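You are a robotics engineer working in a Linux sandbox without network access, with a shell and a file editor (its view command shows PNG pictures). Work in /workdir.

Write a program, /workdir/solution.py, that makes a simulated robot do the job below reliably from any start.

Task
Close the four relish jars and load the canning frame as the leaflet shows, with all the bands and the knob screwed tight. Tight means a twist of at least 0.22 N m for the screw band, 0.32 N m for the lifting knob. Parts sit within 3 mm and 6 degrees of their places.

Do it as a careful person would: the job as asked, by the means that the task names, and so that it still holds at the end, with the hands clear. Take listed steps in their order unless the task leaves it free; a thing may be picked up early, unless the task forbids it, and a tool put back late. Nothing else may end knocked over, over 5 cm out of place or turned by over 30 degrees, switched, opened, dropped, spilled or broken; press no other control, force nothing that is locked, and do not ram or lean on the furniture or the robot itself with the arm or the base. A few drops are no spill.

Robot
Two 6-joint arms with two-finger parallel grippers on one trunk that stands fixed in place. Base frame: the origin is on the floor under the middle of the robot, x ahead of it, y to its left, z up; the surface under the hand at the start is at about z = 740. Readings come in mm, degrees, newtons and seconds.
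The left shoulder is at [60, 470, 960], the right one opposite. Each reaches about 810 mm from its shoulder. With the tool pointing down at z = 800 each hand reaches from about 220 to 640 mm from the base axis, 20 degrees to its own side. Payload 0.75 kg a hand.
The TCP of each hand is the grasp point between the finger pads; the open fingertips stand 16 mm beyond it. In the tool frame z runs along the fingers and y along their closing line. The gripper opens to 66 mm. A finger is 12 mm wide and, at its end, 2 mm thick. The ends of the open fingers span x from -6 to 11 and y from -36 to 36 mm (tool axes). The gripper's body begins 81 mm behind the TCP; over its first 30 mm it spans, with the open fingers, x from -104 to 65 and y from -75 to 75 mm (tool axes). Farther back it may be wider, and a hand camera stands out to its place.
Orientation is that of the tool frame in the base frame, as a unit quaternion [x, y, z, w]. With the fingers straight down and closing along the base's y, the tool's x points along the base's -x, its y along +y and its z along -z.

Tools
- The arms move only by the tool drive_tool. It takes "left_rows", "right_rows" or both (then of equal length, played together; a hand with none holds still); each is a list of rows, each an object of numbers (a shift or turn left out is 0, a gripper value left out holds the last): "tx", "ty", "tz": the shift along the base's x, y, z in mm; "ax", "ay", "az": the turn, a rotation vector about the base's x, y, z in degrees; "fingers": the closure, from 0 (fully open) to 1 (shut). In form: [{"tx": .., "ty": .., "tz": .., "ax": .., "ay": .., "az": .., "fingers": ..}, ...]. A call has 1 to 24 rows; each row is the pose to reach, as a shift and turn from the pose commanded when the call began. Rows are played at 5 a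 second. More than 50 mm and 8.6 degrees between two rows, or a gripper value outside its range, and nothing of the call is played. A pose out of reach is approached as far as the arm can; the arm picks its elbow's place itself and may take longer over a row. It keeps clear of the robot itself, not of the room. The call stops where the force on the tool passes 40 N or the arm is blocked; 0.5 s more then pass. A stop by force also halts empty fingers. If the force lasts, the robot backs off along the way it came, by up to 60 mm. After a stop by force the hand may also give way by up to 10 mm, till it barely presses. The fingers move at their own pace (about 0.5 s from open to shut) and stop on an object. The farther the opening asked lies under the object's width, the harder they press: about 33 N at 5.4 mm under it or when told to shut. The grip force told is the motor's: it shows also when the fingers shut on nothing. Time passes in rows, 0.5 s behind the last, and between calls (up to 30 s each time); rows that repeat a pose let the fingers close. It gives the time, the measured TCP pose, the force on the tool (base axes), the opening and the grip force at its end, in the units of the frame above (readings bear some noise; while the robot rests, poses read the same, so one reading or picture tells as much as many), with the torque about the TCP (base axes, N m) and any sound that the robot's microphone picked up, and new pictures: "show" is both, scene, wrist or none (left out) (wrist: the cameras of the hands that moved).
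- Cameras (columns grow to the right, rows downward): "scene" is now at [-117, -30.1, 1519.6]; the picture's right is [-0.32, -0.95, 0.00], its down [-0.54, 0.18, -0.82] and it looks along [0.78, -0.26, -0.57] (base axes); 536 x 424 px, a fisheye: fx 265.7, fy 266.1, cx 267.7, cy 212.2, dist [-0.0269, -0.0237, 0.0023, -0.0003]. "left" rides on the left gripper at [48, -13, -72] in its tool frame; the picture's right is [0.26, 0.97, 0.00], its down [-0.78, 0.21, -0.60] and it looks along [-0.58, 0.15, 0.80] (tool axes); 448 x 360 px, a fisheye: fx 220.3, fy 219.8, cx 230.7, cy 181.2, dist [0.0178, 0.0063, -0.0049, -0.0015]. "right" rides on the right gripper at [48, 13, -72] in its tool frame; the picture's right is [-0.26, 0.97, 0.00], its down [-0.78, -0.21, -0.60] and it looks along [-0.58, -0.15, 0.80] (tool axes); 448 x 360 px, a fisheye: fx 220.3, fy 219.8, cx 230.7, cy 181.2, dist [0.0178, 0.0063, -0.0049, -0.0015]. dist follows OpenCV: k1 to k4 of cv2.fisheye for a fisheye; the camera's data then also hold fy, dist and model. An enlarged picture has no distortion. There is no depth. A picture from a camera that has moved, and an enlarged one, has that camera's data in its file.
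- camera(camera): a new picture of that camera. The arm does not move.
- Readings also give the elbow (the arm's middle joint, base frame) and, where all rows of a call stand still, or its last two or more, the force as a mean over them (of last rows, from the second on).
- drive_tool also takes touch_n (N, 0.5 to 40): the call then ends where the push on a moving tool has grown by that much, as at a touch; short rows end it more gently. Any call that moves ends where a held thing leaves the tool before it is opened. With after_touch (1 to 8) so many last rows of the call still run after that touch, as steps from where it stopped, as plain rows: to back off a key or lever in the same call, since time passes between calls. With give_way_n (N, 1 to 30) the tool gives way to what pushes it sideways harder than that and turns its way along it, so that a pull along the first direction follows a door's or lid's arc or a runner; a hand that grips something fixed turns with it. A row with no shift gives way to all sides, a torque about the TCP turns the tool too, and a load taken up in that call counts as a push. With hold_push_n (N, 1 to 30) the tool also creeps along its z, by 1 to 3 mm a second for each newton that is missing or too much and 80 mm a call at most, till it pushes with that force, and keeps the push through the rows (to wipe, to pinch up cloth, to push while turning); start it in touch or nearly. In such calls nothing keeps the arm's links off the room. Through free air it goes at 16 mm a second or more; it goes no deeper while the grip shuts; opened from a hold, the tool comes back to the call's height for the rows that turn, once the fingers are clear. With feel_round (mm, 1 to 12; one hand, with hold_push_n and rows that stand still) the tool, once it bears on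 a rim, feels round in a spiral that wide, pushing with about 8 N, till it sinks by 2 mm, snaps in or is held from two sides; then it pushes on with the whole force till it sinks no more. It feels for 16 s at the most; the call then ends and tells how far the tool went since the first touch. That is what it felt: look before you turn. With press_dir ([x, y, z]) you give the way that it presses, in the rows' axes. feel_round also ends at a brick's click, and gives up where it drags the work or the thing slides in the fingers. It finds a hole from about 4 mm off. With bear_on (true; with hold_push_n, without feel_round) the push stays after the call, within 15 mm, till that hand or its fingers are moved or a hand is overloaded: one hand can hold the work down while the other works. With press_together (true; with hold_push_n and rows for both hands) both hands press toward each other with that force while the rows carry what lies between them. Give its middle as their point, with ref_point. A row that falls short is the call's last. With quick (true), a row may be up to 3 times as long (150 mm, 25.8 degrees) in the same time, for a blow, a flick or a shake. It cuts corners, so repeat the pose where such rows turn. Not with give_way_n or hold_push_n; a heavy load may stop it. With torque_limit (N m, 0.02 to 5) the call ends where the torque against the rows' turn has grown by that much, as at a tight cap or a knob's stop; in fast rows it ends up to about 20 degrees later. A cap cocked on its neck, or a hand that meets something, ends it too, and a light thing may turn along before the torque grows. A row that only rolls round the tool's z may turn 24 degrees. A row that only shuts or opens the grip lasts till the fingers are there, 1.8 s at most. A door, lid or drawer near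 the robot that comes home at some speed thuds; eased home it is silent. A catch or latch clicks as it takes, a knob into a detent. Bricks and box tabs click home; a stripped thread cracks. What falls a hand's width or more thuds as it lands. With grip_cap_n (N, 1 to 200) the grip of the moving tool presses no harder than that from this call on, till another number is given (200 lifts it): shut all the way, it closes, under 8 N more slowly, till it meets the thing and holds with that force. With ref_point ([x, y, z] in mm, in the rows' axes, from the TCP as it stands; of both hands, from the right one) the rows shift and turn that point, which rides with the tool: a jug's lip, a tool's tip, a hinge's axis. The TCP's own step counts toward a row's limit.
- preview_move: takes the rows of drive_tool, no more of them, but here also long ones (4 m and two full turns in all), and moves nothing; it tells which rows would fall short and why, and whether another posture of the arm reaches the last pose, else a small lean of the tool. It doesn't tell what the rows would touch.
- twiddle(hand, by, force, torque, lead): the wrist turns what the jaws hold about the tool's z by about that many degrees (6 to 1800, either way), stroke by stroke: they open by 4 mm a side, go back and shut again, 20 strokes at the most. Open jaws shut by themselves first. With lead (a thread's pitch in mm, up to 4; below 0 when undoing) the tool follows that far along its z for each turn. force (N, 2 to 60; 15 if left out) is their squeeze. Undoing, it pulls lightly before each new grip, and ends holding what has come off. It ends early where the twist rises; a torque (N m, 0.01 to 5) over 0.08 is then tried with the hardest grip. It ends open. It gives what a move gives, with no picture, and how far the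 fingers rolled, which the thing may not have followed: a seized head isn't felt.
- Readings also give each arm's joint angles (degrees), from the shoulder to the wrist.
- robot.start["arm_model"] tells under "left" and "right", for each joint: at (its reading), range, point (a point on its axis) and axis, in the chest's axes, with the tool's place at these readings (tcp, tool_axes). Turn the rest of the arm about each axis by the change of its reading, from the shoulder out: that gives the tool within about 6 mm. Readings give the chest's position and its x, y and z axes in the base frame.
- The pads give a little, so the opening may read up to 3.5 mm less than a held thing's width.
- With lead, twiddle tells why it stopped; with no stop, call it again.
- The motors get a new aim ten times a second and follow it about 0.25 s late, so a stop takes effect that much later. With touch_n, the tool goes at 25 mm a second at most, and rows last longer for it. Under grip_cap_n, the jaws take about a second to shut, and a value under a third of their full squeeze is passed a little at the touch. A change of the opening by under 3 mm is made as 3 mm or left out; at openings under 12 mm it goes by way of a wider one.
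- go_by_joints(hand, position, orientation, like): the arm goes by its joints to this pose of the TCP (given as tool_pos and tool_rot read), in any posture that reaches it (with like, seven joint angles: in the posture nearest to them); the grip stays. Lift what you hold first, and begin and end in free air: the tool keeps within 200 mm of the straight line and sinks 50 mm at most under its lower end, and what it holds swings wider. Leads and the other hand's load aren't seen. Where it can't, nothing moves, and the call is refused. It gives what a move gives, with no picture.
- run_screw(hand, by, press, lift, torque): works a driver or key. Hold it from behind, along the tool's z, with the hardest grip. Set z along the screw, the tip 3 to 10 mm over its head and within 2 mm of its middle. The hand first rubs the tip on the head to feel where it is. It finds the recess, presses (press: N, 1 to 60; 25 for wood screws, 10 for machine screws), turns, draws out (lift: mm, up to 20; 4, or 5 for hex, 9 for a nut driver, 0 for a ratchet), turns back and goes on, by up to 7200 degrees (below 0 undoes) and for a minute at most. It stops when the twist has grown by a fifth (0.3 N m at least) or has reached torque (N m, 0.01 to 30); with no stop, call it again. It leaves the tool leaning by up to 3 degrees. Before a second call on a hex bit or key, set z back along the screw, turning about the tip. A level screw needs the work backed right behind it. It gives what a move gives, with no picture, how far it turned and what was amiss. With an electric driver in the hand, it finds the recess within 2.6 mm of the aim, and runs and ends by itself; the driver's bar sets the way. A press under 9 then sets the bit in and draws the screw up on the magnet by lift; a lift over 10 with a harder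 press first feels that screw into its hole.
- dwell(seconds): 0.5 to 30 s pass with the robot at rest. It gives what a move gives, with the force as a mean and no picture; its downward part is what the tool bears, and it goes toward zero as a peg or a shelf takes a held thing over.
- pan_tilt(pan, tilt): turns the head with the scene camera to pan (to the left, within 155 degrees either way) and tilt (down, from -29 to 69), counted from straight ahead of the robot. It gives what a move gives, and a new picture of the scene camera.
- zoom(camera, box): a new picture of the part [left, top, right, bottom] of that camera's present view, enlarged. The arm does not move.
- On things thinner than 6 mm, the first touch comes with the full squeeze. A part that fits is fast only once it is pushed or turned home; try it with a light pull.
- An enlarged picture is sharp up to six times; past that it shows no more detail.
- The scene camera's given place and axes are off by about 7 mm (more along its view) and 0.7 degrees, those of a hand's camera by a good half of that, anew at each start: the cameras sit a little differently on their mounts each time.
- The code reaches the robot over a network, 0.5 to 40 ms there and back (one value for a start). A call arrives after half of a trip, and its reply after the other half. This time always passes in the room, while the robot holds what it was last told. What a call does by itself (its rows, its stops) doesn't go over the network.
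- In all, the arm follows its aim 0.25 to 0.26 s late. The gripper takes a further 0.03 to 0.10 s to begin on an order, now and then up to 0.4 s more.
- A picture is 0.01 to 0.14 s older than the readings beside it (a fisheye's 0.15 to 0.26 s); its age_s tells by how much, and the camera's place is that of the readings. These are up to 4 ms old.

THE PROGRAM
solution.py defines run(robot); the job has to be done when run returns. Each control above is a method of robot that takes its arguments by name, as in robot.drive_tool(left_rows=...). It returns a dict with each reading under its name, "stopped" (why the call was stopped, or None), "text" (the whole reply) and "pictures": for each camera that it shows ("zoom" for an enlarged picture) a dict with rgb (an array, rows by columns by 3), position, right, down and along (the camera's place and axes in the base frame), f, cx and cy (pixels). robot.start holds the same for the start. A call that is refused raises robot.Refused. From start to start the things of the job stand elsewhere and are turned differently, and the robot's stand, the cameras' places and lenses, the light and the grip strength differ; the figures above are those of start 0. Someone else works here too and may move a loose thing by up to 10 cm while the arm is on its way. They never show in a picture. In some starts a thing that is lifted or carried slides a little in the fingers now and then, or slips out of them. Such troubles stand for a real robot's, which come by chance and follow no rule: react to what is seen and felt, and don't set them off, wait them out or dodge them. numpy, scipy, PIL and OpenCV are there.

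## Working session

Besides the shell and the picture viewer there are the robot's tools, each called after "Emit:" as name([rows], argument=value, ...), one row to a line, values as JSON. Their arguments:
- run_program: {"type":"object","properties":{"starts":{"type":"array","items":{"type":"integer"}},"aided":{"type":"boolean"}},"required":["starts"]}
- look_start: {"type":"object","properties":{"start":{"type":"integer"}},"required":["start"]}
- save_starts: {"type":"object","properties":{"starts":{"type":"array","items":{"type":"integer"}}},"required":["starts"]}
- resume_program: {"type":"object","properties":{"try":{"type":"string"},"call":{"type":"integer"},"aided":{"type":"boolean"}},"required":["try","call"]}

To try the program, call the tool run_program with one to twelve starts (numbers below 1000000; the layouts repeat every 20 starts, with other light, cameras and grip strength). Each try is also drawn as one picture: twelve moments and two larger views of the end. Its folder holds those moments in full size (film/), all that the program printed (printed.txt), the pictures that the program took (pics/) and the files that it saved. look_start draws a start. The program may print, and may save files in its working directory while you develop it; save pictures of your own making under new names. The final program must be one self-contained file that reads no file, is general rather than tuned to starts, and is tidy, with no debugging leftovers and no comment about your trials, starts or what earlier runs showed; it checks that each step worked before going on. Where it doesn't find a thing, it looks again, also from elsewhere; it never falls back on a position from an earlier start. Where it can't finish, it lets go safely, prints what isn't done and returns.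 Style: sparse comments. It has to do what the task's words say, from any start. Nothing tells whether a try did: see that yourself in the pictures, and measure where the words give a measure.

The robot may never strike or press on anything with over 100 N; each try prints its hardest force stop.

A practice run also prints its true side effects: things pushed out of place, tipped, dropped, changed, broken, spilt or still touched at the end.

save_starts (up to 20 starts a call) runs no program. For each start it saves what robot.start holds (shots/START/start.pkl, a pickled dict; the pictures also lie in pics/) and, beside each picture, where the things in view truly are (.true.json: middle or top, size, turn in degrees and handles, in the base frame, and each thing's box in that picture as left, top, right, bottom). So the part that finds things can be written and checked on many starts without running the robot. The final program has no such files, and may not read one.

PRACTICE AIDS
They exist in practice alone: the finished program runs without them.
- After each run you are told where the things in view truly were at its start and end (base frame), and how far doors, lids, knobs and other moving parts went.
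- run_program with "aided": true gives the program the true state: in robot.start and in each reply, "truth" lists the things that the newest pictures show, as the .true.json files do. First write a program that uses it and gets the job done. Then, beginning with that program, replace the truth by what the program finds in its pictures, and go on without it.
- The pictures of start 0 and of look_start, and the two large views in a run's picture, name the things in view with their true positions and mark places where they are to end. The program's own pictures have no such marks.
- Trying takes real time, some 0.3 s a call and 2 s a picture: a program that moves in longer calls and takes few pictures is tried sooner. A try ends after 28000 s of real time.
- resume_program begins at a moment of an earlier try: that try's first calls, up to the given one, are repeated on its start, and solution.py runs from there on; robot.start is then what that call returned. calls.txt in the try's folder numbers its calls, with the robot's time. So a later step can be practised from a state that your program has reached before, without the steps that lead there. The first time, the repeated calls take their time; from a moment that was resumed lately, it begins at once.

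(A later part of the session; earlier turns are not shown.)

```bash
cd /workdir && cat src/e_bench.py
```

```text
# ---------------------------------------------------------------- the cameras' picture of the table

class Head:
    """The scene camera."""

    def __init__(self, robot):
        self.robot, self.grey, self.lens = robot, None, None
        self.errors, self.expected, self.spread = np.zeros(6), np.zeros(6), np.array([7, 7, 7, .7, .7, .7])

    def face_table(self, tilt):
        self.lens = View(self.robot.pan_tilt(pan=0, tilt=tilt)["pictures"]["scene"])
        self.grey = table_grey(self.lens)

    def camera(self, q, mount, errors):
        return nudged(mount, errors)

    def picture(self, point, radius):
        reply = self.robot.zoom(camera="scene", box=self.lens.box(point, radius))
        view = View(reply["pictures"]["zoom"], self.grey)
        view.owner, view.q, view.mount = self, None, view.pose
        view.pose = self.camera(None, view.mount, self.errors)
        return view

    def tiles(self):
        return [self.picture(np.array([520, y, TABLE]), 235) for y in (435, 145, -145, -435)]


def table_grey(view):
    spots = square_grid(400, 10) * (.3, 1, 0) + (540, 0, TABLE)
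    uv = view.pixels(spots)[None]
    colours = view.sample(uv)[0][view.shows(uv)[0]]
    tint = np.ptp(colours, axis=1) / colours.max(1)
    return np.median(colours[tint <= np.median(tint)], 0)


def tune(views, covariance):
    """Sets the errors of the cameras' owners so that they explain where the views were taken from."""
    owners = list({v.owner: None for v in views})
    cuts = np.cumsum([len(o.errors) for o in owners])[:-1]
    wobble = np.concatenate([(.5, .5, .5, .15, .15, .15) if v.q is not None else (.1, .1, .1, .03, .03, .03)
                             for v in views])
    whiten = inv(np.linalg.cholesky(covariance + np.diag(wobble ** 2)))
    expected, spread = (np.concatenate(x) for x in zip(*[(o.expected, o.spread) for o in owners]))

    def misses(x):
        errors = dict(zip(owners, np.split(x, cuts)))
        off = np.concatenate([offset(v.pose, v.owner.camera(v.q, v.mount, errors[v.owner])) for v in views])
        return np.r_[whiten @ off, (x - expected) / spread]

    best = least_squares(misses, np.concatenate([o.errors for o in owners]), loss="soft_l1", f_scale=2,
                         diff_step=None, max_nfev=12)
    for owner, errors in zip(owners, np.split(best.x, cuts)):
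        owner.errors = errors


def align(view, parts, pivot, turns, half):
    """Lays a view whose pose is only roughly known on the parts; gives the share of edges that agree."""
    start = view.pose
    near = [p for p in parts if view.faces(p) and norm(p.at - view.eye) < 430]
    outlines = [o for o in (Outline(view, p, parts) for p in near) if len(o) > 8]
    if len(outlines) < 2:
        return 0.0
    shifts, best = square_grid(half, 2.5), (-1, start)
    for turn in turns:
        view.pose = nudged(frame(pivot), np.array([0, 0, 0, 0, 0, turn])) @ frame(-pivot) @ start
        scores = sum(o.scores(shifts, 2.5) * len(o) ** .5 for o in outlines)
        if scores.max() > best[0]:
            best = scores.max(), frame(-shifts[scores.argmax()]) @ view.pose
    view.pose = best[1]
    copies = [Part(p.kind, p.pose) for p in near]
    loose = {p: (p.pose, (1.2, 1.2, .3 + 1.5 * (p.kind == "ring"), .1, .1, 1)) for p in copies}
    outlines, _ = fit([view], {**loose, view: (start, (12, 12, 8, 5, 5, 5))}, spans=(9, 8, 6, 4, 3, 3, 2, 2))
    return float(np.mean([o.support() for o in outlines])) if outlines else 0.0


class Bench:
    """What stands where, as far as the cameras have shown."""
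    COUNTS = {"base": 1, "jar": 4, "band": 4, "knob": 1, "ring": 4, "plate": 1, "lid": 4, "cross": 1}
    VIEWPOINTS = [(480, 28, 0), (420, 42, -70), (570, 16, -30), (560, 38, 40), (400, 14, 90), (500, 30, 150)]

    def __init__(self, robot):
        self.robot = robot
        self.left, self.right = self.arms = Arm(robot, "left"), Arm(robot, "right")
        self.head, self.parts, self.lost, self.decoys = Head(robot), [], [], []
        self.unrest, self.dice = 0, np.random.default_rng(0)

    def of(self, kind):
        return [p for p in self.parts if p.kind == kind]

    def one(self, kind):
        if not self.of(kind):
            raise Trouble(f"no {kind} is to be seen")
        return self.of(kind)[0]

    def loose(self, kind):
        return [p for p in self.of(kind) if not p.on]

    def stack(self, root):
        return [root] + [q for p in self.parts if p.on is root for q in self.stack(p)]

    def shift(self, root, motion):
        for part in self.stack(root):
            part.pose = motion @ part.pose

    def lose(self, part):
        self.parts.remove(part)
        self.lost.append(part)

    def doubt(self, part):
        """Has a part searched for anew; if that has not helped before, from close by and in any posture."""
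        part.fallen |= self.unrest > 0
        self.lose(part)
        self.decoys.append(part)

    def likeliest(self, part, motions, rate, enough=1.0):
        """Rates a part after each of these motions and keeps the best outcome; tells whether any was fair."""
        before, best = [p.pose for p in self.parts], (.4, None)
        for motion in motions:
            self.shift(part, motion)
            best = max(best, (rate(), [p.pose for p in self.parts]), key=lambda outcome: outcome[0])
            self.restore(before)
            if best[0] > enough:
                break
        self.restore(best[1] or before)
        return best[1] is not None

    def restore(self, poses):
        for part, pose in zip(self.parts, poses):
            part.pose = pose

    @property
    def top(self):
        return self.one("rails").at[:2] + TOP

    def ready(self, arm):
        return frame((420, 380 * arm.sign, 1020), pointing(-14 * arm.sign))

    def park(self, arm):
        if not arm.parked:
            arm.jump(frame((200, 700 * arm.sign, 1050), pointing(58 * arm.sign)))
            arm.parked = True

    def use(self, arm):
        self.park(self.right if arm is self.left else self.left)
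        if arm.parked:
            arm.jump(self.ready(arm))
            arm.parked = False

    def measure(self, views, root, aside, held=None, freed=None):
        """Fits a part with all that it bears, and tells how well the edges agree.

        freed is one of these parts and the spread of its pose, if that is the one to be judged."""
        stack = self.stack(root)
        before = [p.pose for p in stack]
        loose = {p: (p.pose, (.8, .8, .02, .02, .02, .1) if p.kind == "jar" else (.4, .4, .02, .02, .02, .5))
                 for p in stack}
        loose[root] = resting(root, aside, .1 if views[0].owner is self.head else 1.2)
        if freed:
            loose[freed[0]] = freed[0].pose, freed[1]
        if held:
            loose[held] = held.pose, (1.5, 1.5, 1.5, 1, 1, 1)
        outlines, _ = fit(views, loose, self.parts, CLOSING_IN)
        share = agreement(outlines, self.stack(freed[0]) if freed else stack)
        note("measure", freed[0] if freed else root, loose, outlines, views, share)
        if share <= .4:
            for part, pose in zip(stack, before):
                part.pose = pose
        elif not root.aslant:
            self.shift(root, upright(root.pose, root.level) @ inv(root.pose))
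        return share

    def vacant(self, part):
        """Whether a part could stand where it is thought to."""
        points = apply(part.pose, np.vstack([part.bulk.points, part.bulk.points * (1, 1, .3)]))
        if any(p.kind == part.kind and norm(p.at - part.at) < 8 for p in self.decoys):
            return False
        return all(clearance(points, [p], 0) > (-12 if p.kind == "rails" else -6)
                   and (p.kind == "rails" or norm(p.at - part.at) > 14) for p in self.parts)

    def find(self, views, kind, count, area):
        """Adds those of the likeliest places to the parts that bear a closer look."""
        tried = []
        for pose in likely_places(views, kind, area):
            part = Part(kind, pose)
            if all(norm(part.at - other) > 14 for other in tried) and self.vacant(part):
                tried.append(part.at)
                if self.measure(views, part, 10) > .55 and self.vacant(part):
                    self.parts.append(part)
                    count, tried = count - 1, tried[:-1]
                if count == 0 or len(tried) > 6:
                    return

    def find_frame(self, views):
        base = self.one("base")
        for pose in [base.pose] + list(islice(likely_places(views, "base", self.top), 6)):
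            turn = wrap(yaw_of(pose) - yaw_of(base.pose), 90)
            motion = standing(*pose[:3, 3], yaw_of(base.pose) + turn) @ inv(base.pose)
            self.shift(base, motion)
            if self.measure(views, base, 10) > .5:
                return
            self.shift(base, inv(motion))

    def find_rails(self, views):
        self.find(views, "rails", 1, np.array([(250, -150), (560, 350)]))
        rails = self.one("rails")
        view, lines = self.head.picture(rails.at, 260), [segment((x, -224, 8), (x, 224, 8), 448)[0] for x in (-11, 11)]
        colours = view.sample(np.array([view.pixels(apply(rails.pose, P)) for P in lines])) + .01
        hues = colours / colours.mean(2, keepdims=True)
        wood = np.median(hues[:, 124:-124], (0, 1))
        wooden = np.exp(-4 * np.sum((hues - wood) ** 2, 2) / np.sum((wood - 1) ** 2)).mean(0)
        rails.pose = rails.pose @ frame((0, np.convolve(wooden, np.ones(288), "valid").argmax() - 80, 0))
        self.measure(views, rails, 6)

    def find_leaflet(self, views):
        rails = self.one("rails")
        leaflet = Part("leaflet", rails.pose @ frame((298, -90, 0)))
        leaflet.pose = frame(seek(views, [leaflet], self.parts, 90)) @ leaflet.pose
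        if self.measure(views, leaflet, 10) > .5:
            middle = apply(inv(rails.pose), leaflet.at)[1]
            rails.bulk = furniture(middle - 219, middle + 219)

    def take_stock(self, views, kinds=COUNTS):
        """Confirms the parts that are still where they were, and searches for the others."""
        if not self.of("rails"):
            self.find_rails(views)
        self.find_leaflet(views)
        for part in [p for p in self.parts if p.kind != "rails" and not p.on]:
            if any(v.faces(part) for v in views) and self.measure(views, part, 6) < .5:
                if len(self.stack(part)) > 1:
                    self.find_frame(views)
                else:
                    self.lose(part)
        for kind in kinds:
            if len(self.of(kind)) < self.COUNTS[kind]:
                self.find(views, kind, self.COUNTS[kind] - len(self.of(kind)), self.top)
        note("stock", [len(self.of(kind)) for kind in self.COUNTS])

    def survey(self, kinds=COUNTS):
        for arm in self.arms:
            self.park(arm)
        tiles = self.head.tiles()
        self.take_stock(tiles, kinds)
        return tiles

    def passable(self, arm, path, points, margin=3):
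        """Whether the arm can follow a path, and keeps so far from the leaflet and the wall."""
        return arm.passes(path) and all(clearance(apply(T, points), self.of("rails")) > margin for T in path)

    def sweep(self, arm):
        """Leads the open hand over its half of the table, and halts at each viewpoint."""
        self.use(arm)
        for farthest, turn, roll in self.VIEWPOINTS:
            for reach in range(farthest, 330, -25):
                facing = -turn * arm.sign
                place = arm.shoulder * (1, 1, 0) + reach * heading(facing) + (950 if reach < 540 else 925) * UP
                T = frame(place, pointing(facing, max(0, reach - 540) / 3, roll * arm.sign))
                there, back = arm.path(arm.pose, T, 40), arm.path(T, self.ready(arm), 40)
                if self.passable(arm, there + back, hand_points(66), 35):
                    arm.follow(there, fingers=0)
                    yield arm.picture()
                    break
        arm.move(self.ready(arm), 40)

    def search_by_hand(self, kind):
        for arm in self.arms:
            if missing := self.COUNTS[kind] - len(self.of(kind)):
                self.find([arm.hide_fingers(view, 66) for view in self.sweep(arm)], kind, missing, self.top)

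    def look_round(self, arm):
        pictures, fingers, matched = [], [], []
        arm.grey, arm.errors = None, arm.expected.copy()
        for view in self.sweep(arm):
            pictures.append(view)
            if len(pictures) % 2 == 0:
                fingers.append(arm.picture(apply(arm.pose, (3, 0, 12)), 46))
        arm.find_fingers(fingers)
        for view in pictures:
            view.pose = arm.camera(view.q, view.mount, arm.errors)
            arm.hide_fingers(view, 66)
        arm.grey = np.median([table_grey(view) for view in pictures], 0)
        for view in pictures:
            view.rgb /= np.float32(arm.grey)
            view.pose = arm.camera(view.q, view.mount, arm.errors)
            search = ((-1.5, 0, 1.5), 15) if matched else (np.arange(-8, 9, 2), 40)
            share = align(view, self.parts, arm.true_pose(view.q, arm.errors)[:3, 3], *search)
            note("align", arm.side, round(share, 2), offset(view.pose, arm.camera(view.q, view.mount, arm.errors)))
            if share > .6:
                matched.append(view)
                tune(matched, np.diag(np.tile(np.square((2, 2, 1.5, .5, .5, .5)), len(matched))))
        if len(matched) < 3:
            raise Trouble(f"the {arm.side} hand's camera could not be matched with the table")
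        return matched

    def calibrate(self, views):
        """Learns from the parts on the table where the hands and cameras truly are."""
        loose = {v: (v.pose, (40, 40, 40, 10, 10, 10)) for v in views}
        loose.update({p: (p.pose, (30, 30, 3, 8, 8, .1)) if p.kind == "ring"
                      else (upright(p.pose, TABLE), (30, 30, .05, .05, .05, 20)) for p in self.parts})
        _, covariance = fit(views, loose, spans=(6, 4, 4, 3, 3, 2))
        n = 6 * len(views)
        tune(views, covariance[:n, :n])
        for view in views:
            loose[view] = view.owner.camera(view.q, view.mount, view.owner.errors), (.5, .5, .5, .15, .15, .15)
        fit(views, loose, spans=(3, 2))
        for arm in self.arms:
            arm.pose = arm.true_pose(arm.q, arm.errors)
        note("calibrated", np.max([np.abs(offset(view.pose, loose[view][0])) for view in views], 0))

    def look(self, arm, root, half=0, aside=3.0, point=None, radius=None):
        """Measures a part, and with it the held one, in an enlarged picture of the hand's camera."""
        point = apply(root.pose, (0, 0, .6 * root.shape.height)) if point is None else point
        view = arm.hide_fingers(arm.picture(point, radius or 1.5 * root.shape.radius + 10), arm.gap)
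        if arm.held:
            arm.held.pose = arm.pose @ arm.grip

        def rate():
            if half:
                self.shift(root, frame(seek([view], self.stack(root), self.parts, half)))
            return self.measure([view], root, aside, arm.held)

        turns = (0, 8, -8, 16, -16) if half and root.kind in SQUARE else (0,)
        if not self.likeliest(root, [standing(*root.at, turn) @ frame(-root.at) for turn in turns], rate, .6):
            raise Trouble(f"the {root.kind} is not where it was")
        if arm.held:
            arm.grip = inv(arm.pose) @ arm.held.pose

    def check_grip(self, arm):
        """Measures how the part lies in the fingers; tells how far it has slid toward their tips."""
        part = arm.held
        part.pose = expected = arm.pose @ arm.grip
        middle = apply(part.pose, (0, 0, .6 * part.shape.height))
        view = arm.hide_fingers(arm.picture(middle, 1.5 * part.shape.radius + 14), arm.gap)
        tilt, outline = {"ring": 10, "knob": 1}.get(part.kind, 4), Outline(view, part, self.parts)
        starts = [expected]
        if len(outline) > 8:
            slides = lattice((-14, 0, -4), (14, 0, 22), 1.5) @ arm.pose[:3, :3].T
            starts.append(frame(slides[outline.scores(slides, 3).argmax()]) @ expected)
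        best = .4, None
        for start, handicap in zip(starts, (0, .05)):
            part.pose = start
            outlines, _ = fit([view], {part: (start, (2, 2, 2, tilt, tilt, 3))}, self.parts, (16, 12, 8, 6, 4, 3, 2, 2))
            note("grip", part, {part: (expected,)}, outlines, [view], agreement(outlines, [part]))
            if agreement(outlines, [part]) - handicap > best[0]:
                best = agreement(outlines, [part]), part.pose
        if best[1] is None:
            raise Trouble(f"the {part.kind} does not lie in the fingers as it should")
        part.pose = best[1]
        arm.grip = inv(arm.pose) @ part.pose
        return (part.at - expected[:3, 3]) @ arm.pose[:3, 2]
```

```bash
cd /workdir && cat src/f_handle.py
```

```text
# ---------------------------------------------------------------- taking, carrying and setting down

class Hold(NamedTuple):
    height: float
    depth: float
    opening: float
    gap: float

    def fits(self, gap):
        return abs(gap - self.gap) < min(2.6, .47 * self.gap)


# Where the pads meet a part, how far along the fingers that is, and the opening before and after.
HOLDS = {"base": Hold(102, 10, 34, 7), "plate": Hold(39, 11, 40, 19), "jar": Hold(49, 11, 66, 55),
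         "ring": Hold(2, 14.5, 22, 3), "lid": Hold(10, 13, 58, 45.5), "band": Hold(12, 10, 65, 52),
         "cross": Hold(13.5, 10, 42, 23), "knob": Hold(16, 11, 50, 35)}
FACINGS = np.arange(-180, 180, 15)
LEANS = (0, 10, 15, 20, 25, 30, 35, 40, 45, 50)
CRUISE = TABLE + 148
PACE = 13.0
JAWS = lattice((-2.5, -5, 16), (9, 5, 20), 4)


def on_edge(part):
    return part.kind == "ring" and tilt_of(part.pose) > 40


class Grasp(NamedTuple):
    facing: float
    lean: float = 0.0
    roll: float = 0.0
    around: float = 0.0

    def point(self, part):
        """What comes between the pads. A ring is taken by its wall, so far round."""
        return apply(part.pose, HOLDS[part.kind].height * UP + 21.6 * (part.kind == "ring") * heading(self.around))

    def pose(self, part):
        """Parts that get screwed are held on the wrist's axis."""
        R, x = pointing(self.facing, self.lean, self.roll), 3.0
        if part.kind == "ring":
            x -= np.clip(18 * R[2, 0], -5, 5)
        elif part.kind in ("band", "knob") and not self.lean:
            x = 0.0
        T = frame(self.point(part) - R @ (x, 0, HOLDS[part.kind].depth), R)
        return up(T, part.fallen * max(0, TABLE + 1 - apply(T, [(-2.5, 0, 16), (9, 0, 16)])[:, 2].min()))


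def grasps(part, lean):
    """The ways to take a part at a lean, in sets that hold it alike.

    The fingers close square to the axis of a tipped part, and also along that of a ring on its edge."""
    axis, around = part.pose[:3, 2], lambda direction: bearing(direction @ part.pose[:3, :3])
    seen = {facing: axis @ pointing(facing, lean) for facing in (FACINGS if lean else [0])}
    if part.fallen and part.kind != "ring" and abs(axis[2]) < .995:
        return [[Grasp(facing, lean, bearing(a) + roll)] for facing, a in seen.items() for roll in (0, 180)]
    sets = [[Grasp(facing, lean, roll, around(heading(facing + side))) for facing in FACINGS]
            for roll in ((0, 180) if lean else (0,)) for side in ((-90, 90) if part.kind == "ring" else (0,))]
    if on_edge(part):
        edgewise = [[Grasp(facing, lean, bearing(a) + roll + skew, around(UP) + turn) for facing, a in seen.items()
                     for roll in (90, -90) for skew in (0, -15, 15) if abs(a[2]) < .65]
                    for turn in (-85, -60, -30, 0, 30, 60, 85)]
        return edgewise + sets * int(axis[2] > .45)
    return [[g] for alike in sets for g in alike] if part.kind in SQUARE else sets


def opening_for(part):
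    return 13 if on_edge(part) else HOLDS[part.kind].opening


class Carry(NamedTuple):
    """A part, how it lies in the hand, and the tool's pose from which it is carried."""
    part: Part
    grip: np.ndarray
    origin: np.ndarray

    @property
    def points(self):
        return np.vstack([hand_points(HOLDS[self.part.kind].opening), apply(self.grip, self.part.bulk.points)])

    @property
    def stance(self):
        """The frame in the hand that is set down level: the part's own, unless the hand would have to lean too far.

        In that case a jar is laid on its side, and anything else is left to tip over onto its underside."""
        pose = self.origin @ self.grip
        if self.part.kind == "ring" and tilt_of(pose) < 35:
            return inv(self.origin) @ upright(pose, pose[2, 3])
        if tilt_of(self.grip) > 114:
            return self.grip
        angle = tilt_of(self.grip) + 90 if self.part.kind == "jar" else 130
        return frame(self.grip[:3, 3], rot(angle * unit(np.cross(UP, self.grip[:3, 2]))))


def placings(grip, point, yaw=None):
    """The tool's poses with the held part standing at a point."""
    return [standing(*point, turn) @ inv(grip) for turn in (FACINGS if yaw is None else yaw + np.arange(0, 360, 90))]


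class Handler(Bench):
    def room(self, T, points, enough=10.0, load=None):
        """How clear of everything but the load these points on the tool stay on their way down to a pose."""
        P, others = apply(T, points), [p for p in self.parts if p is not load]
        if P[:, 2].min() < TABLE - 2:
            return min(0.0, P[:, 2].min() - TABLE + 3)
        return min(clearance(P + height * UP, others, enough) for height in (0, 12, 35))

    def aloft(self, arm, T, points):
        """The pose over this one at which the points pass over everything on the table."""
        return arm.drawn_in(up(T, max(0, CRUISE - apply(T, points)[:, 2].min())))

    def route(self, arm, origin, T, points, load=None):
        """A way across the table from over one pose to over another; a jar stays level on it."""
        start, end = self.aloft(arm, origin, points), self.aloft(arm, T, points)
        middle = (start[:3, 3] + end[:3, 3]) / 2
        routes = [[], [up(start, 70), up(end, 70)]]
        routes += [[frame(middle + (-back, 0, rise), X[:3, :3])] for back in (0, 70) for rise in (0, 70)
                   for X in (start, end)]
        for stops in routes + [[self.ready(arm)]] * (load is None or load.kind != "jar"):
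            stops = [start, *stops, end]
            way = [X for a, b in zip(stops, stops[1:]) for X in arm.path(a, b, 25 if load else 40)]
            if self.passable(arm, way, points):
                return way
        return None

    def best(self, arm, poses, points, extra=0.0, slack=0.0, carry=None):
        """The cost and the index of the pose that is easiest to reach and has room; after setbacks the choice varies."""
        costs = np.array([arm.strain(T, slack) for T in poses]) + extra
        costs += np.clip(self.unrest - 1, 0, 3) * self.dice.random(len(poses))
        if carry:
            costs += [norm(offset(T, carry.origin)[3:]) / 500 for T in poses]
        best = np.inf, None
        for k in np.argsort(costs):
            T = poses[k]
            if costs[k] >= best[0]:
                break
            if self.passable(arm, [arm.drawn_in(up(T, 60)), self.aloft(arm, T, points)], points, 8):
                room = self.room(T, points, load=carry.part if carry else arm.held)
                cost = costs[k] + 10 / room - 1 if room > 1.5 else np.inf
                if carry and cost < best[0]:
                    way = self.route(arm, carry.origin, T, carry.points, carry.part)
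                    cost += roundabout(np.array([X[:3, 3] for X in way])) / 60 if way else np.inf
                if cost < best[0]:
                    best = cost, k
        return best

    def hindrance(self, spots):
        """How far the frame would have to stay from where the left hand works best, with a jar on each spot."""
        base = self.one("base")
        way = np.linspace(base.at, self.left.shoulder * (1, 1, 0) + 475 * heading(-16) + TABLE * UP, 12)
        blocked = np.abs((spots[:, None] - way) @ base.pose[:3, :2]).max(2) < 130
        return np.max(blocked * np.linalg.norm(way - way[-1], axis=1), 1)

    def free_spots(self, part, steepest=0, farthest=np.inf):
        """Places for a part, each with what it costs the left hand to get on from there, the cheapest first."""
        low, high = self.top
        spots = lattice((*low + 60, TABLE), (*high - 60, TABLE), 18)
        reach = np.linalg.norm((spots - self.left.shoulder)[:, :2], axis=1)
        lean = np.maximum(reach - 558, 0) / 4
        costs = np.linalg.norm(spots - part.at, axis=1) / 150 + (lean / 15) ** 2 + 4 * (lean > steepest)
        costs[(reach < 330) | (reach > farthest)] = np.inf
        if part.kind == "jar":
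            costs += self.hindrance(spots) / 40
        disc = np.vstack([circle(r, z, n=r)[0] for r in (8, 20, 32, 44) for z in (5, 20)])
        others, found = [p for p in self.parts if p is not part], []
        for k in np.argsort(costs)[:np.isfinite(costs).sum()]:
            if all(norm(spots[k] - other) > 24 for _, other in found) and clearance(disc + spots[k], others, 3) > 2:
                found.append((costs[k], spots[k]))
        return found

    def staging(self, arm, carry, spots, slack=0.0):
        """The cost and the tool's pose for setting a part down on one of the spots."""
        (part, grip, _), stance, (low, high) = carry, carry.stance, self.top
        on_top = lambda P: np.all((P[:, :2] > low + 10) & (P[:, :2] < high - 10))
        best, lowest = (np.inf, None), apply(inv(stance), carry.points)[:, 2].min()
        fall = apply(inv(stance) @ grip, part.bulk.points)[:, 2].min() - lowest
        for price, spot in spots if fall < 5 + 20 * slack else ():
            if price < best[0] and norm((spot - arm.shoulder)[:2]) < 590 + 200 * norm(stance[2, :2]):
                poses = [T for T in placings(stance, spot - lowest * UP) if on_top(apply(T @ grip, part.bulk.points))]
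                # A jar that has to lie is easiest to stand up with its mouth toward the left shoulder.
                outward, axes = heading(bearing(spot - self.left.shoulder)), [T[:3, :3] @ grip[:3, 2] for T in poses]
                averted = [8 * (part.kind == "jar") * (norm(axis[:2]) + axis @ outward) for axis in axes]
                cost, k = self.best(arm, poses, carry.points, averted, slack, carry)
                if cost + price < best[0]:
                    best = cost + price, poses[k]
        return best

    def plan(self, part, arms, steepest, then):
        """The cheapest arm and grasp, where then(arm, carry) prices what is to follow."""
        hold, best = HOLDS[part.kind], (np.inf, None, None)
        most_slant = 66 if part.kind in SQUARE else 142

        def hampered(T):
            on_rail = part.kind == "ring" and clearance(apply(T, JAWS), self.of("rails"), 1) < .5
            hidden = on_edge(part) and apply(inv(T), part.middle)[0] < 0
            cramped = part.fallen and self.room(T, hand_points(hold.gap + 5), load=part) < 1.5
            return 3 * on_rail + 8 * hidden + 10 * cramped

        for lean in (lean for lean in LEANS if lean <= steepest):
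            price = (lean / 15) ** 2
            for arm in arms:
                for alike in grasps(part, lean) if price < best[0] else ():
                    poses = [g.pose(part) for g in alike]
                    cost, k = self.best(arm, poses, hand_points(opening_for(part)), [hampered(T) for T in poses])
                    if cost + price < best[0]:
                        T = poses[k]
                        pose = upright(part.pose, part.at[2]) if part.kind == "ring" else part.pose
                        slant = 180 - tilt_of(inv(T) @ pose)
                        cost += (max(lean, slant) / 15) ** 2
                        if slant < most_slant and cost < best[0]:
                            cost += then(arm, Carry(part, inv(T) @ pose, T))
                            best = min(best, (cost, arm, alike[k]), key=lambda choice: choice[0])
        return best[1:]

    def track(self, arm, start, end):
        """A line between two spots on which the load has bare table under it as far as can be."""
        low, high = self.top
        spots = lattice((*low, TABLE), (*high, TABLE), 10)[:, :2]
        tree, reach = KDTree(spots), np.linalg.norm(spots - arm.shoulder[:2], axis=1)
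        first, last = ends = tree.query([start, end])[1]
        costs = 1 + 30 * ((reach > max(570, *reach[ends])) | (reach < min(300, *reach[ends])))
        costs += 4 * np.any((spots < low + 55) | (spots > high - (135, 55)), 1)
        for part in (p for p in self.parts if p is not arm.held):
            P = apply(part.pose, part.bulk.points)
            for things in P, P[P[:, 2] > TABLE + 45]:
                costs += 4 * (KDTree(things[:, :2]).query(spots)[0] < min(arm.held.bulk.radius, 90) + 16)
        a, b = tree.query_pairs(24, output_type="ndarray").T
        links = csr_matrix((np.linalg.norm(spots[a] - spots[b], axis=1) * (costs[a] + costs[b]), (a, b)), (tree.n,) * 2)
        onward, stops = dijkstra(links, False, last, True)[1], [first]
        while stops[-1] != last:
            stops.append(onward[stops[-1]])
        return np.vstack([start, spots[stops[2:-2]], end])

    def detour(self, arm, T):
        """The way to a pose with the load led along its track."""
        under = lambda X: (X @ arm.grip)[:2, 3]
        track = self.track(arm, under(arm.pose), under(T))
        way = arm.path(arm.pose, T, PACE * (norm(offset(T, arm.pose)[:3]) + 1) / (mileage(track)[-1] + 1))
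        return [frame((*spot - under(X), 0)) @ X for X, spot in zip(way, resampled(track, len(way)))]

    def skim(self, arm, way, T, points):
        """Brings a way down as far as the things under it allow, so that a load that slips does not fall far."""
        others, low = [p for p in self.parts if p is not arm.held], []
        room = lambda X: clearance(apply(up(X, -8), points), others, 12)
        for over in (arm.pose, *way):
            heights = np.arange(TABLE + 26, CRUISE + 6, 6) - apply(over, points)[:, 2].min()
            poses = [arm.drawn_in(up(over, height)) for height in heights]
            by_leaflet = clearance(apply(up(poses[0], 12), points), self.of("rails"), 12)
            enough = min(room(poses[-1]), max(7, by_leaflet)) - 1
            low.append(next((X for X in poses if arm.passes([X]) and room(X) > enough), poses[-1]))
        spots = np.array([X[:3, 3] for X in (arm.pose, *low, T)])
        slope = lambda X: np.max(spots[:, 2] - 1.5 * np.linalg.norm((spots - X[:3, 3])[:, :2], axis=1)) - X[2, 3]
        stops = [arm.pose] + [arm.drawn_in(up(X, slope(X))) for X in low] + [T]
        return [X for a, b in zip(stops, stops[1:]) if norm(offset(b, a)) > 1 or b is T for X in line(a, b, 1.3 * PACE, 8)]

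    def way_to(self, arm, T, points):
        """Up, across and down to a pose; with a load, low over the table."""
        self.use(arm)
        if arm.held:
            way = self.skim(arm, self.detour(arm, T), T, points)
            if self.passable(arm, way, points):
                return way
        way = self.route(arm, arm.pose, T, points, arm.held)
        if not way:
            raise Trouble(f"the {arm.side} arm has no way there")
        if arm.held and self.passable(arm, skimmed := self.skim(arm, way, T, points), points):
            return skimmed
        rise = self.aloft(arm, arm.pose, points)[2, 3] - arm.pose[2, 3]
        return arm.path(arm.pose, up(arm.pose, rise), 18) * int(rise > 2) + way + arm.path(way[-1], T, 22)

    def travel(self, arm, T, opening=None):
        way = self.way_to(arm, T, arm.points(max(arm.gap, opening or 0)))
        arm.follow(way, fingers=None if opening is None else 1 - opening / 66)

    def retire(self, arm):
        if not arm.parked:
            self.travel(arm, self.ready(arm))

    def park(self, arm):
        if self.parts and not arm.parked and norm(arm.pose[:3, 3] - self.ready(arm)[:3, 3]) > 30:
            self.retire(arm)
        super().park(arm)

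    def peer(self, point, radius):
        """Pictures of what lies round a point, taken from above on three sides of it."""
        arm, views = min(self.arms, key=lambda a: norm((point - a.shoulder)[:2]) - 60 * a.sign), []
        for turn in 100, 0, -100:
            facing = bearing(point - arm.shoulder) + turn
            for back in 0, 60, 120:
                spot = point * (1, 1, 0) + 50 * heading(facing + 180) - back * heading(facing - turn)
                T = arm.drawn_in(frame(spot + (TABLE + 185) * UP, pointing(facing)))
                if self.passable(arm, [T], hand_points(66), 15):
                    self.travel(arm, T, 66)
                    views.append(arm.hide_fingers(arm.picture(point, radius), 66))
                    break
        return views

    def hunt(self, kind, near=None):
        """Searches for a part that may have fallen: round where it was last, then wherever the head sees the like."""

        def suspects():
            if near is not None:
                yield near
            tiles, (low, high) = self.survey(()), self.top
            matches = [any_posture(tiles, kind, spot, self.parts) for spot in lattice((*low + 110, 0), (*high - 110, 0), 230)]
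            yield from (part.middle for share, part in sorted(matches, key=lambda m: -m[0])[:3] if share > .45)

        for spot in suspects():
            views = self.peer(spot * (1, 1, 0) + (TABLE + 35) * UP, 110 + .6 * SHAPES[kind].radius)
            share, part = any_posture(views, kind, spot, self.parts)
            note("hunt", kind, spot, share, part, views)
            if share > (.6 if kind == "jar" else .7):
                part.level, part.fallen = part.at[2], True
                if kind == "ring" and tilt_of(part.pose) > 90:
                    part.pose = part.pose @ frame(4 * UP, rot((180, 0, 0)))
                if tilt_of(part.pose) < 3 and part.at[2] < TABLE + 3:
                    part = Part(kind, upright(part.pose, TABLE))
                self.parts.append(part)
                return part
        return None

    def feel_table(self, arm):
        """Touches the table on a free spot, to learn how far the fingertips reach beyond the camera."""
        low, high = self.top
        spots = lattice((*low + 30, TABLE), (*high - 30, TABLE), 15)
        spots = spots[np.argsort(np.abs(np.linalg.norm((spots - arm.shoulder)[:, :2], axis=1) - 460))]
        for spot in spots[:400]:
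            T = frame(spot + 16 * UP, pointing(bearing(spot - arm.shoulder)))
            if self.room(up(T, 2), hand_points(20), 25) > 18 and self.best(arm, [up(T, 2)], hand_points(20))[1] == 0:
                self.travel(arm, up(T, 18), 20)
                if not arm.lower(spot - 7 * UP, 2, 2.2) and arm.at[2] < TABLE + 6:
                    note("table", arm.side, arm.at - spot, arm.force)
                    arm.errors[[8, 11]] -= arm.at[2] - TABLE
                    arm.pose = arm.true_pose(arm.q, arm.errors)
                return

    def close_on(self, arm, part, grasp, sight):
        """Brings the fingers round a part, guided by two looks, and shuts them."""
        hold, opening = HOLDS[part.kind], opening_for(part)
        self.travel(arm, up(grasp.pose(part), 62), opening)
        sight(16)
        arm.move(up(grasp.pose(part), 22), 12)
        sight(0)
        if self.room(grasp.pose(part), hand_points(opening)) < -1.5:
            raise Trouble(f"there is no room for the fingers at the {part.kind}")
        point = apply(grasp.pose(part), arm.tip)
        arm.settle(point + 22 * UP, 1.0, 6)
        arm.lower(point, 3, 3)
        note("at grasp", part.kind, grasp, arm.at - point, arm.force)
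        if arm.at[2] > point[2] + 3:
            raise Trouble(f"the fingers met something above the {part.kind}")
        grip = inv(arm.pose) @ part.pose
        grip[1, 3] -= apply(inv(arm.pose), grasp.point(part))[1]
        arm.set_fingers(0, 4)
        if not (hold.fits(arm.gap) or part.fallen and 0 < arm.gap - hold.gap < 3.5):
            arm.set_fingers(opening)
            raise Trouble(f"the fingers missed the {part.kind}")
        return grip

    def draw_clear(self, arm, part, grip):
        """Moves a part off the frame's side, where it might catch under the plate."""
        points = apply(arm.pose, np.vstack([hand_points(round(arm.gap)), apply(grip, part.bulk.points)]))
        room = lambda shift: clearance(points + shift, [p for p in self.stack(self.one("base")) if p is not part], 4)
        shift = max((9 * heading(a) + 4 * UP for a in range(0, 360, 30)), key=room)
        if room(shift) > room(4 * UP) + 2:
            arm.move(frame(shift) @ arm.pose, 4)

    def take(self, arm, part, grasp):
        """Lifts a part; tells whether it lies well in the fingers."""
        try:
            grip = self.close_on(arm, part, grasp, lambda half: self.look(arm, part, half, 3 + half / 4))
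        except Trouble:
            self.doubt(part)
            raise
        if part.fallen:
            self.draw_clear(arm, part, grip)
        arm.move(up(arm.pose, 28), 8)
        arm.held, arm.grip, part.on, part.level, part.fallen = part, grip, None, TABLE, False
        return self.check_grip(arm) < 4.5 and tilt_of(part.pose) < 5

    def release(self, arm, opening=None):
        part = arm.held
        part.pose = arm.pose @ arm.grip
        arm.set_fingers(opening or HOLDS[part.kind].opening)
        arm.held = None

    def set_down(self, arm, spots=()):
        """Stands the held part on one of these spots, or on any that is free."""
        part = arm.held
        part.pose = arm.pose @ arm.grip
        _, T = self.staging(arm, Carry(part, arm.grip, arm.pose), [*spots, *self.free_spots(part)], .5)
        if T is None:
            raise Trouble(f"there is no free spot for the {part.kind}")
        self.travel(arm, up(T, 30))
        point = apply(T, arm.tip)
        arm.lower(point - 7 * UP, 3, 2.5)
        note("set down", part.kind, arm.at - point, arm.force)
        arm.bear(1)
        self.release(arm)
        part.fallen, part.pose = tilt_of(part.pose) > 60, upright(part.pose, TABLE)
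        arm.move(up(arm.pose, 30), 10)
        if part.fallen:
            self.lose(part)
            raise Trouble(f"the {part.kind} had to be set down on its side")

    def fetch(self, parts, seat, above=0, yaw=None, steepest=0, entry=0):
        """Gets one of the parts into the left hand so that it can be placed; if need be by way of free spots."""

        def placing(arm, carry):
            poses = placings(carry.grip, seat() + above * UP, yaw)
            too_high = [np.inf if arm.strain(up(T, entry), .2) == np.inf else 0 for T in poses]
            return self.best(arm, poses, hand_points(HOLDS[carry.part.kind].opening), too_high, carry=carry)[0]

        for _ in range(6):
            for part in parts:
                tipped = part.fallen and tilt_of(part.pose) > 5
                arm, grasp = (None, None) if tipped else self.plan(part, [self.left], steepest, placing)
                direct, spots = arm is not None, []
                if not direct:
                    nearer = np.clip(norm((part.at - self.left.shoulder)[:2]) - 30, 558, 700)
                    spots = self.free_spots(part, steepest, nearer)
                    arm, grasp = self.plan(part, self.arms, 50, lambda arm, carry: self.staging(arm, carry, spots)[0])
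                if arm:
                    break
            else:
                self.doubt(part)
                raise Trouble(f"the {part.kind} is out of reach")
            note("fetch", part.kind, part.at, arm.side, direct, grasp)
            if self.take(arm, part, grasp) and direct:
                return part
            self.set_down(arm, spots)
            parts = [part]
            if part.kind == "jar":
                self.drag(40)
        raise Trouble(f"the {part.kind} could not be taken level")

    def drag_plan(self, gain):
        """Arm, grasp and the shifts by which the frame gets nearer to where the left hand works best."""
        base = self.one("base")
        others = [p for p in self.parts if p not in self.stack(base)]
        outline = apply(base.pose, np.vstack([P for z in (4, 12) for P, _ in square(86, z)]))
        sweep = circle(192, TABLE + 175)[0]
        low, high = self.top
        rings = [] if self.loose("jar") else self.loose("ring")
        fallen = [p for p in others if p.fallen]
        away = lambda part, spot: np.abs((part.middle - spot) @ base.pose[:3, :2]).max()
        if any(away(p, base.at) < 85 for p in fallen) or any(p.on for p in self.of("cross")):
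            return None

        def cost(spot):
            reach = norm((spot - self.left.shoulder)[:2])
            cramped = max(0, -clearance(sweep + spot * (1, 1, 0), self.of("rails"), 1))
            crowded = sum(max(0, 150 - away(p, spot)) for p in rings) + sum(2 * max(0, 170 - away(p, spot)) for p in fallen)
            return max(0, reach - 475) + 3 * max(0, 430 - reach) + cramped + crowded + .15 * max(0, 330 - spot[1])

        def leg(a, b):
            return [a + (b - a) * t for t in np.linspace(1, 0, int(norm(b - a) / 12) + 2)]

        shifts = square_grid(270, 10)
        corners = outline[:, :2].min(0), outline[:, :2].max(0)
        shifts = shifts[np.all((corners[0] + shifts[:, :2] > low + 15) & (corners[1] + shifts[:, :2] < high - 15), 1)]
        costs = np.array([cost(base.at + s) + .05 * norm(s) for s in shifts])
        margin = min(9, clearance(outline, others, 10) - 1)
        points = hand_points(HOLDS["base"].opening)
        for k in np.argsort(costs):
            if costs[k] > cost(base.at) - gain:
                break
            if clearance(outline + shifts[k], others, 13) < 12:
                continue
            for via in np.array([(0, 0, 0), (30, 0, 0), (60, 0, 0), (60, 60, 0)]):
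                way = leg(via, shifts[k]) + leg(0 * via, via)
                if all(clearance(outline + s, others, 13) > margin for s in way):
                    break
            else:
                continue
            for lean in LEANS + (55,):
                for arm in self.arms:
                    alike = [g for each in grasps(base, lean) for g in each]
                    poses = [g.pose(base) for g in alike]
                    extra = [max(arm.strain(frame(s) @ T) for s in (shifts[k], (via + shifts[k]) / 2, via)) for T in poses]
                    _, n = self.best(arm, poses, points, extra)
                    if n is not None and all(clearance(apply(frame(s) @ poses[n], points), others, 6) > 5 for s in way):
                        return arm, alike[n], [via, shifts[k]][not via.any():]
        return None

    def look_at_frame(self, arm, half, aside=None):
        base = self.one("base")
        self.look(arm, base, half, aside or 3 + half / 4, base.at + 60 * UP, 130)

    def drag(self, gain=35):
        """Slides the frame by its post."""
        plan, base = self.drag_plan(gain), self.one("base")
        if plan is None:
            return False
        arm, grasp, shifts = plan
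        note("drag", base.at, shifts[-1], arm.side, grasp, shifts)
        origin = base.at
        self.close_on(arm, base, grasp, lambda half: self.look_at_frame(arm, half))
        start, held = arm.at, frame((origin - base.at) * (1, 1, 0)) @ arm.pose
        try:
            for shift in shifts:
                arm.move(frame(shift) @ held, 5)
                note("dragged", arm.at - apply(frame(shift) @ held, arm.tip), arm.force)
                arm.settle(apply(frame(shift) @ held, arm.tip), 4, 6, 4)
                note("dragged", arm.at - apply(frame(shift) @ held, arm.tip), arm.force)
        finally:
            self.shift(base, frame((arm.at - start) * (1, 1, 0)))
        arm.relax()
        arm.set_fingers(HOLDS["base"].opening)
        arm.move(up(arm.pose, 50), 15)
        self.look_at_frame(arm, 16)
        return True
```

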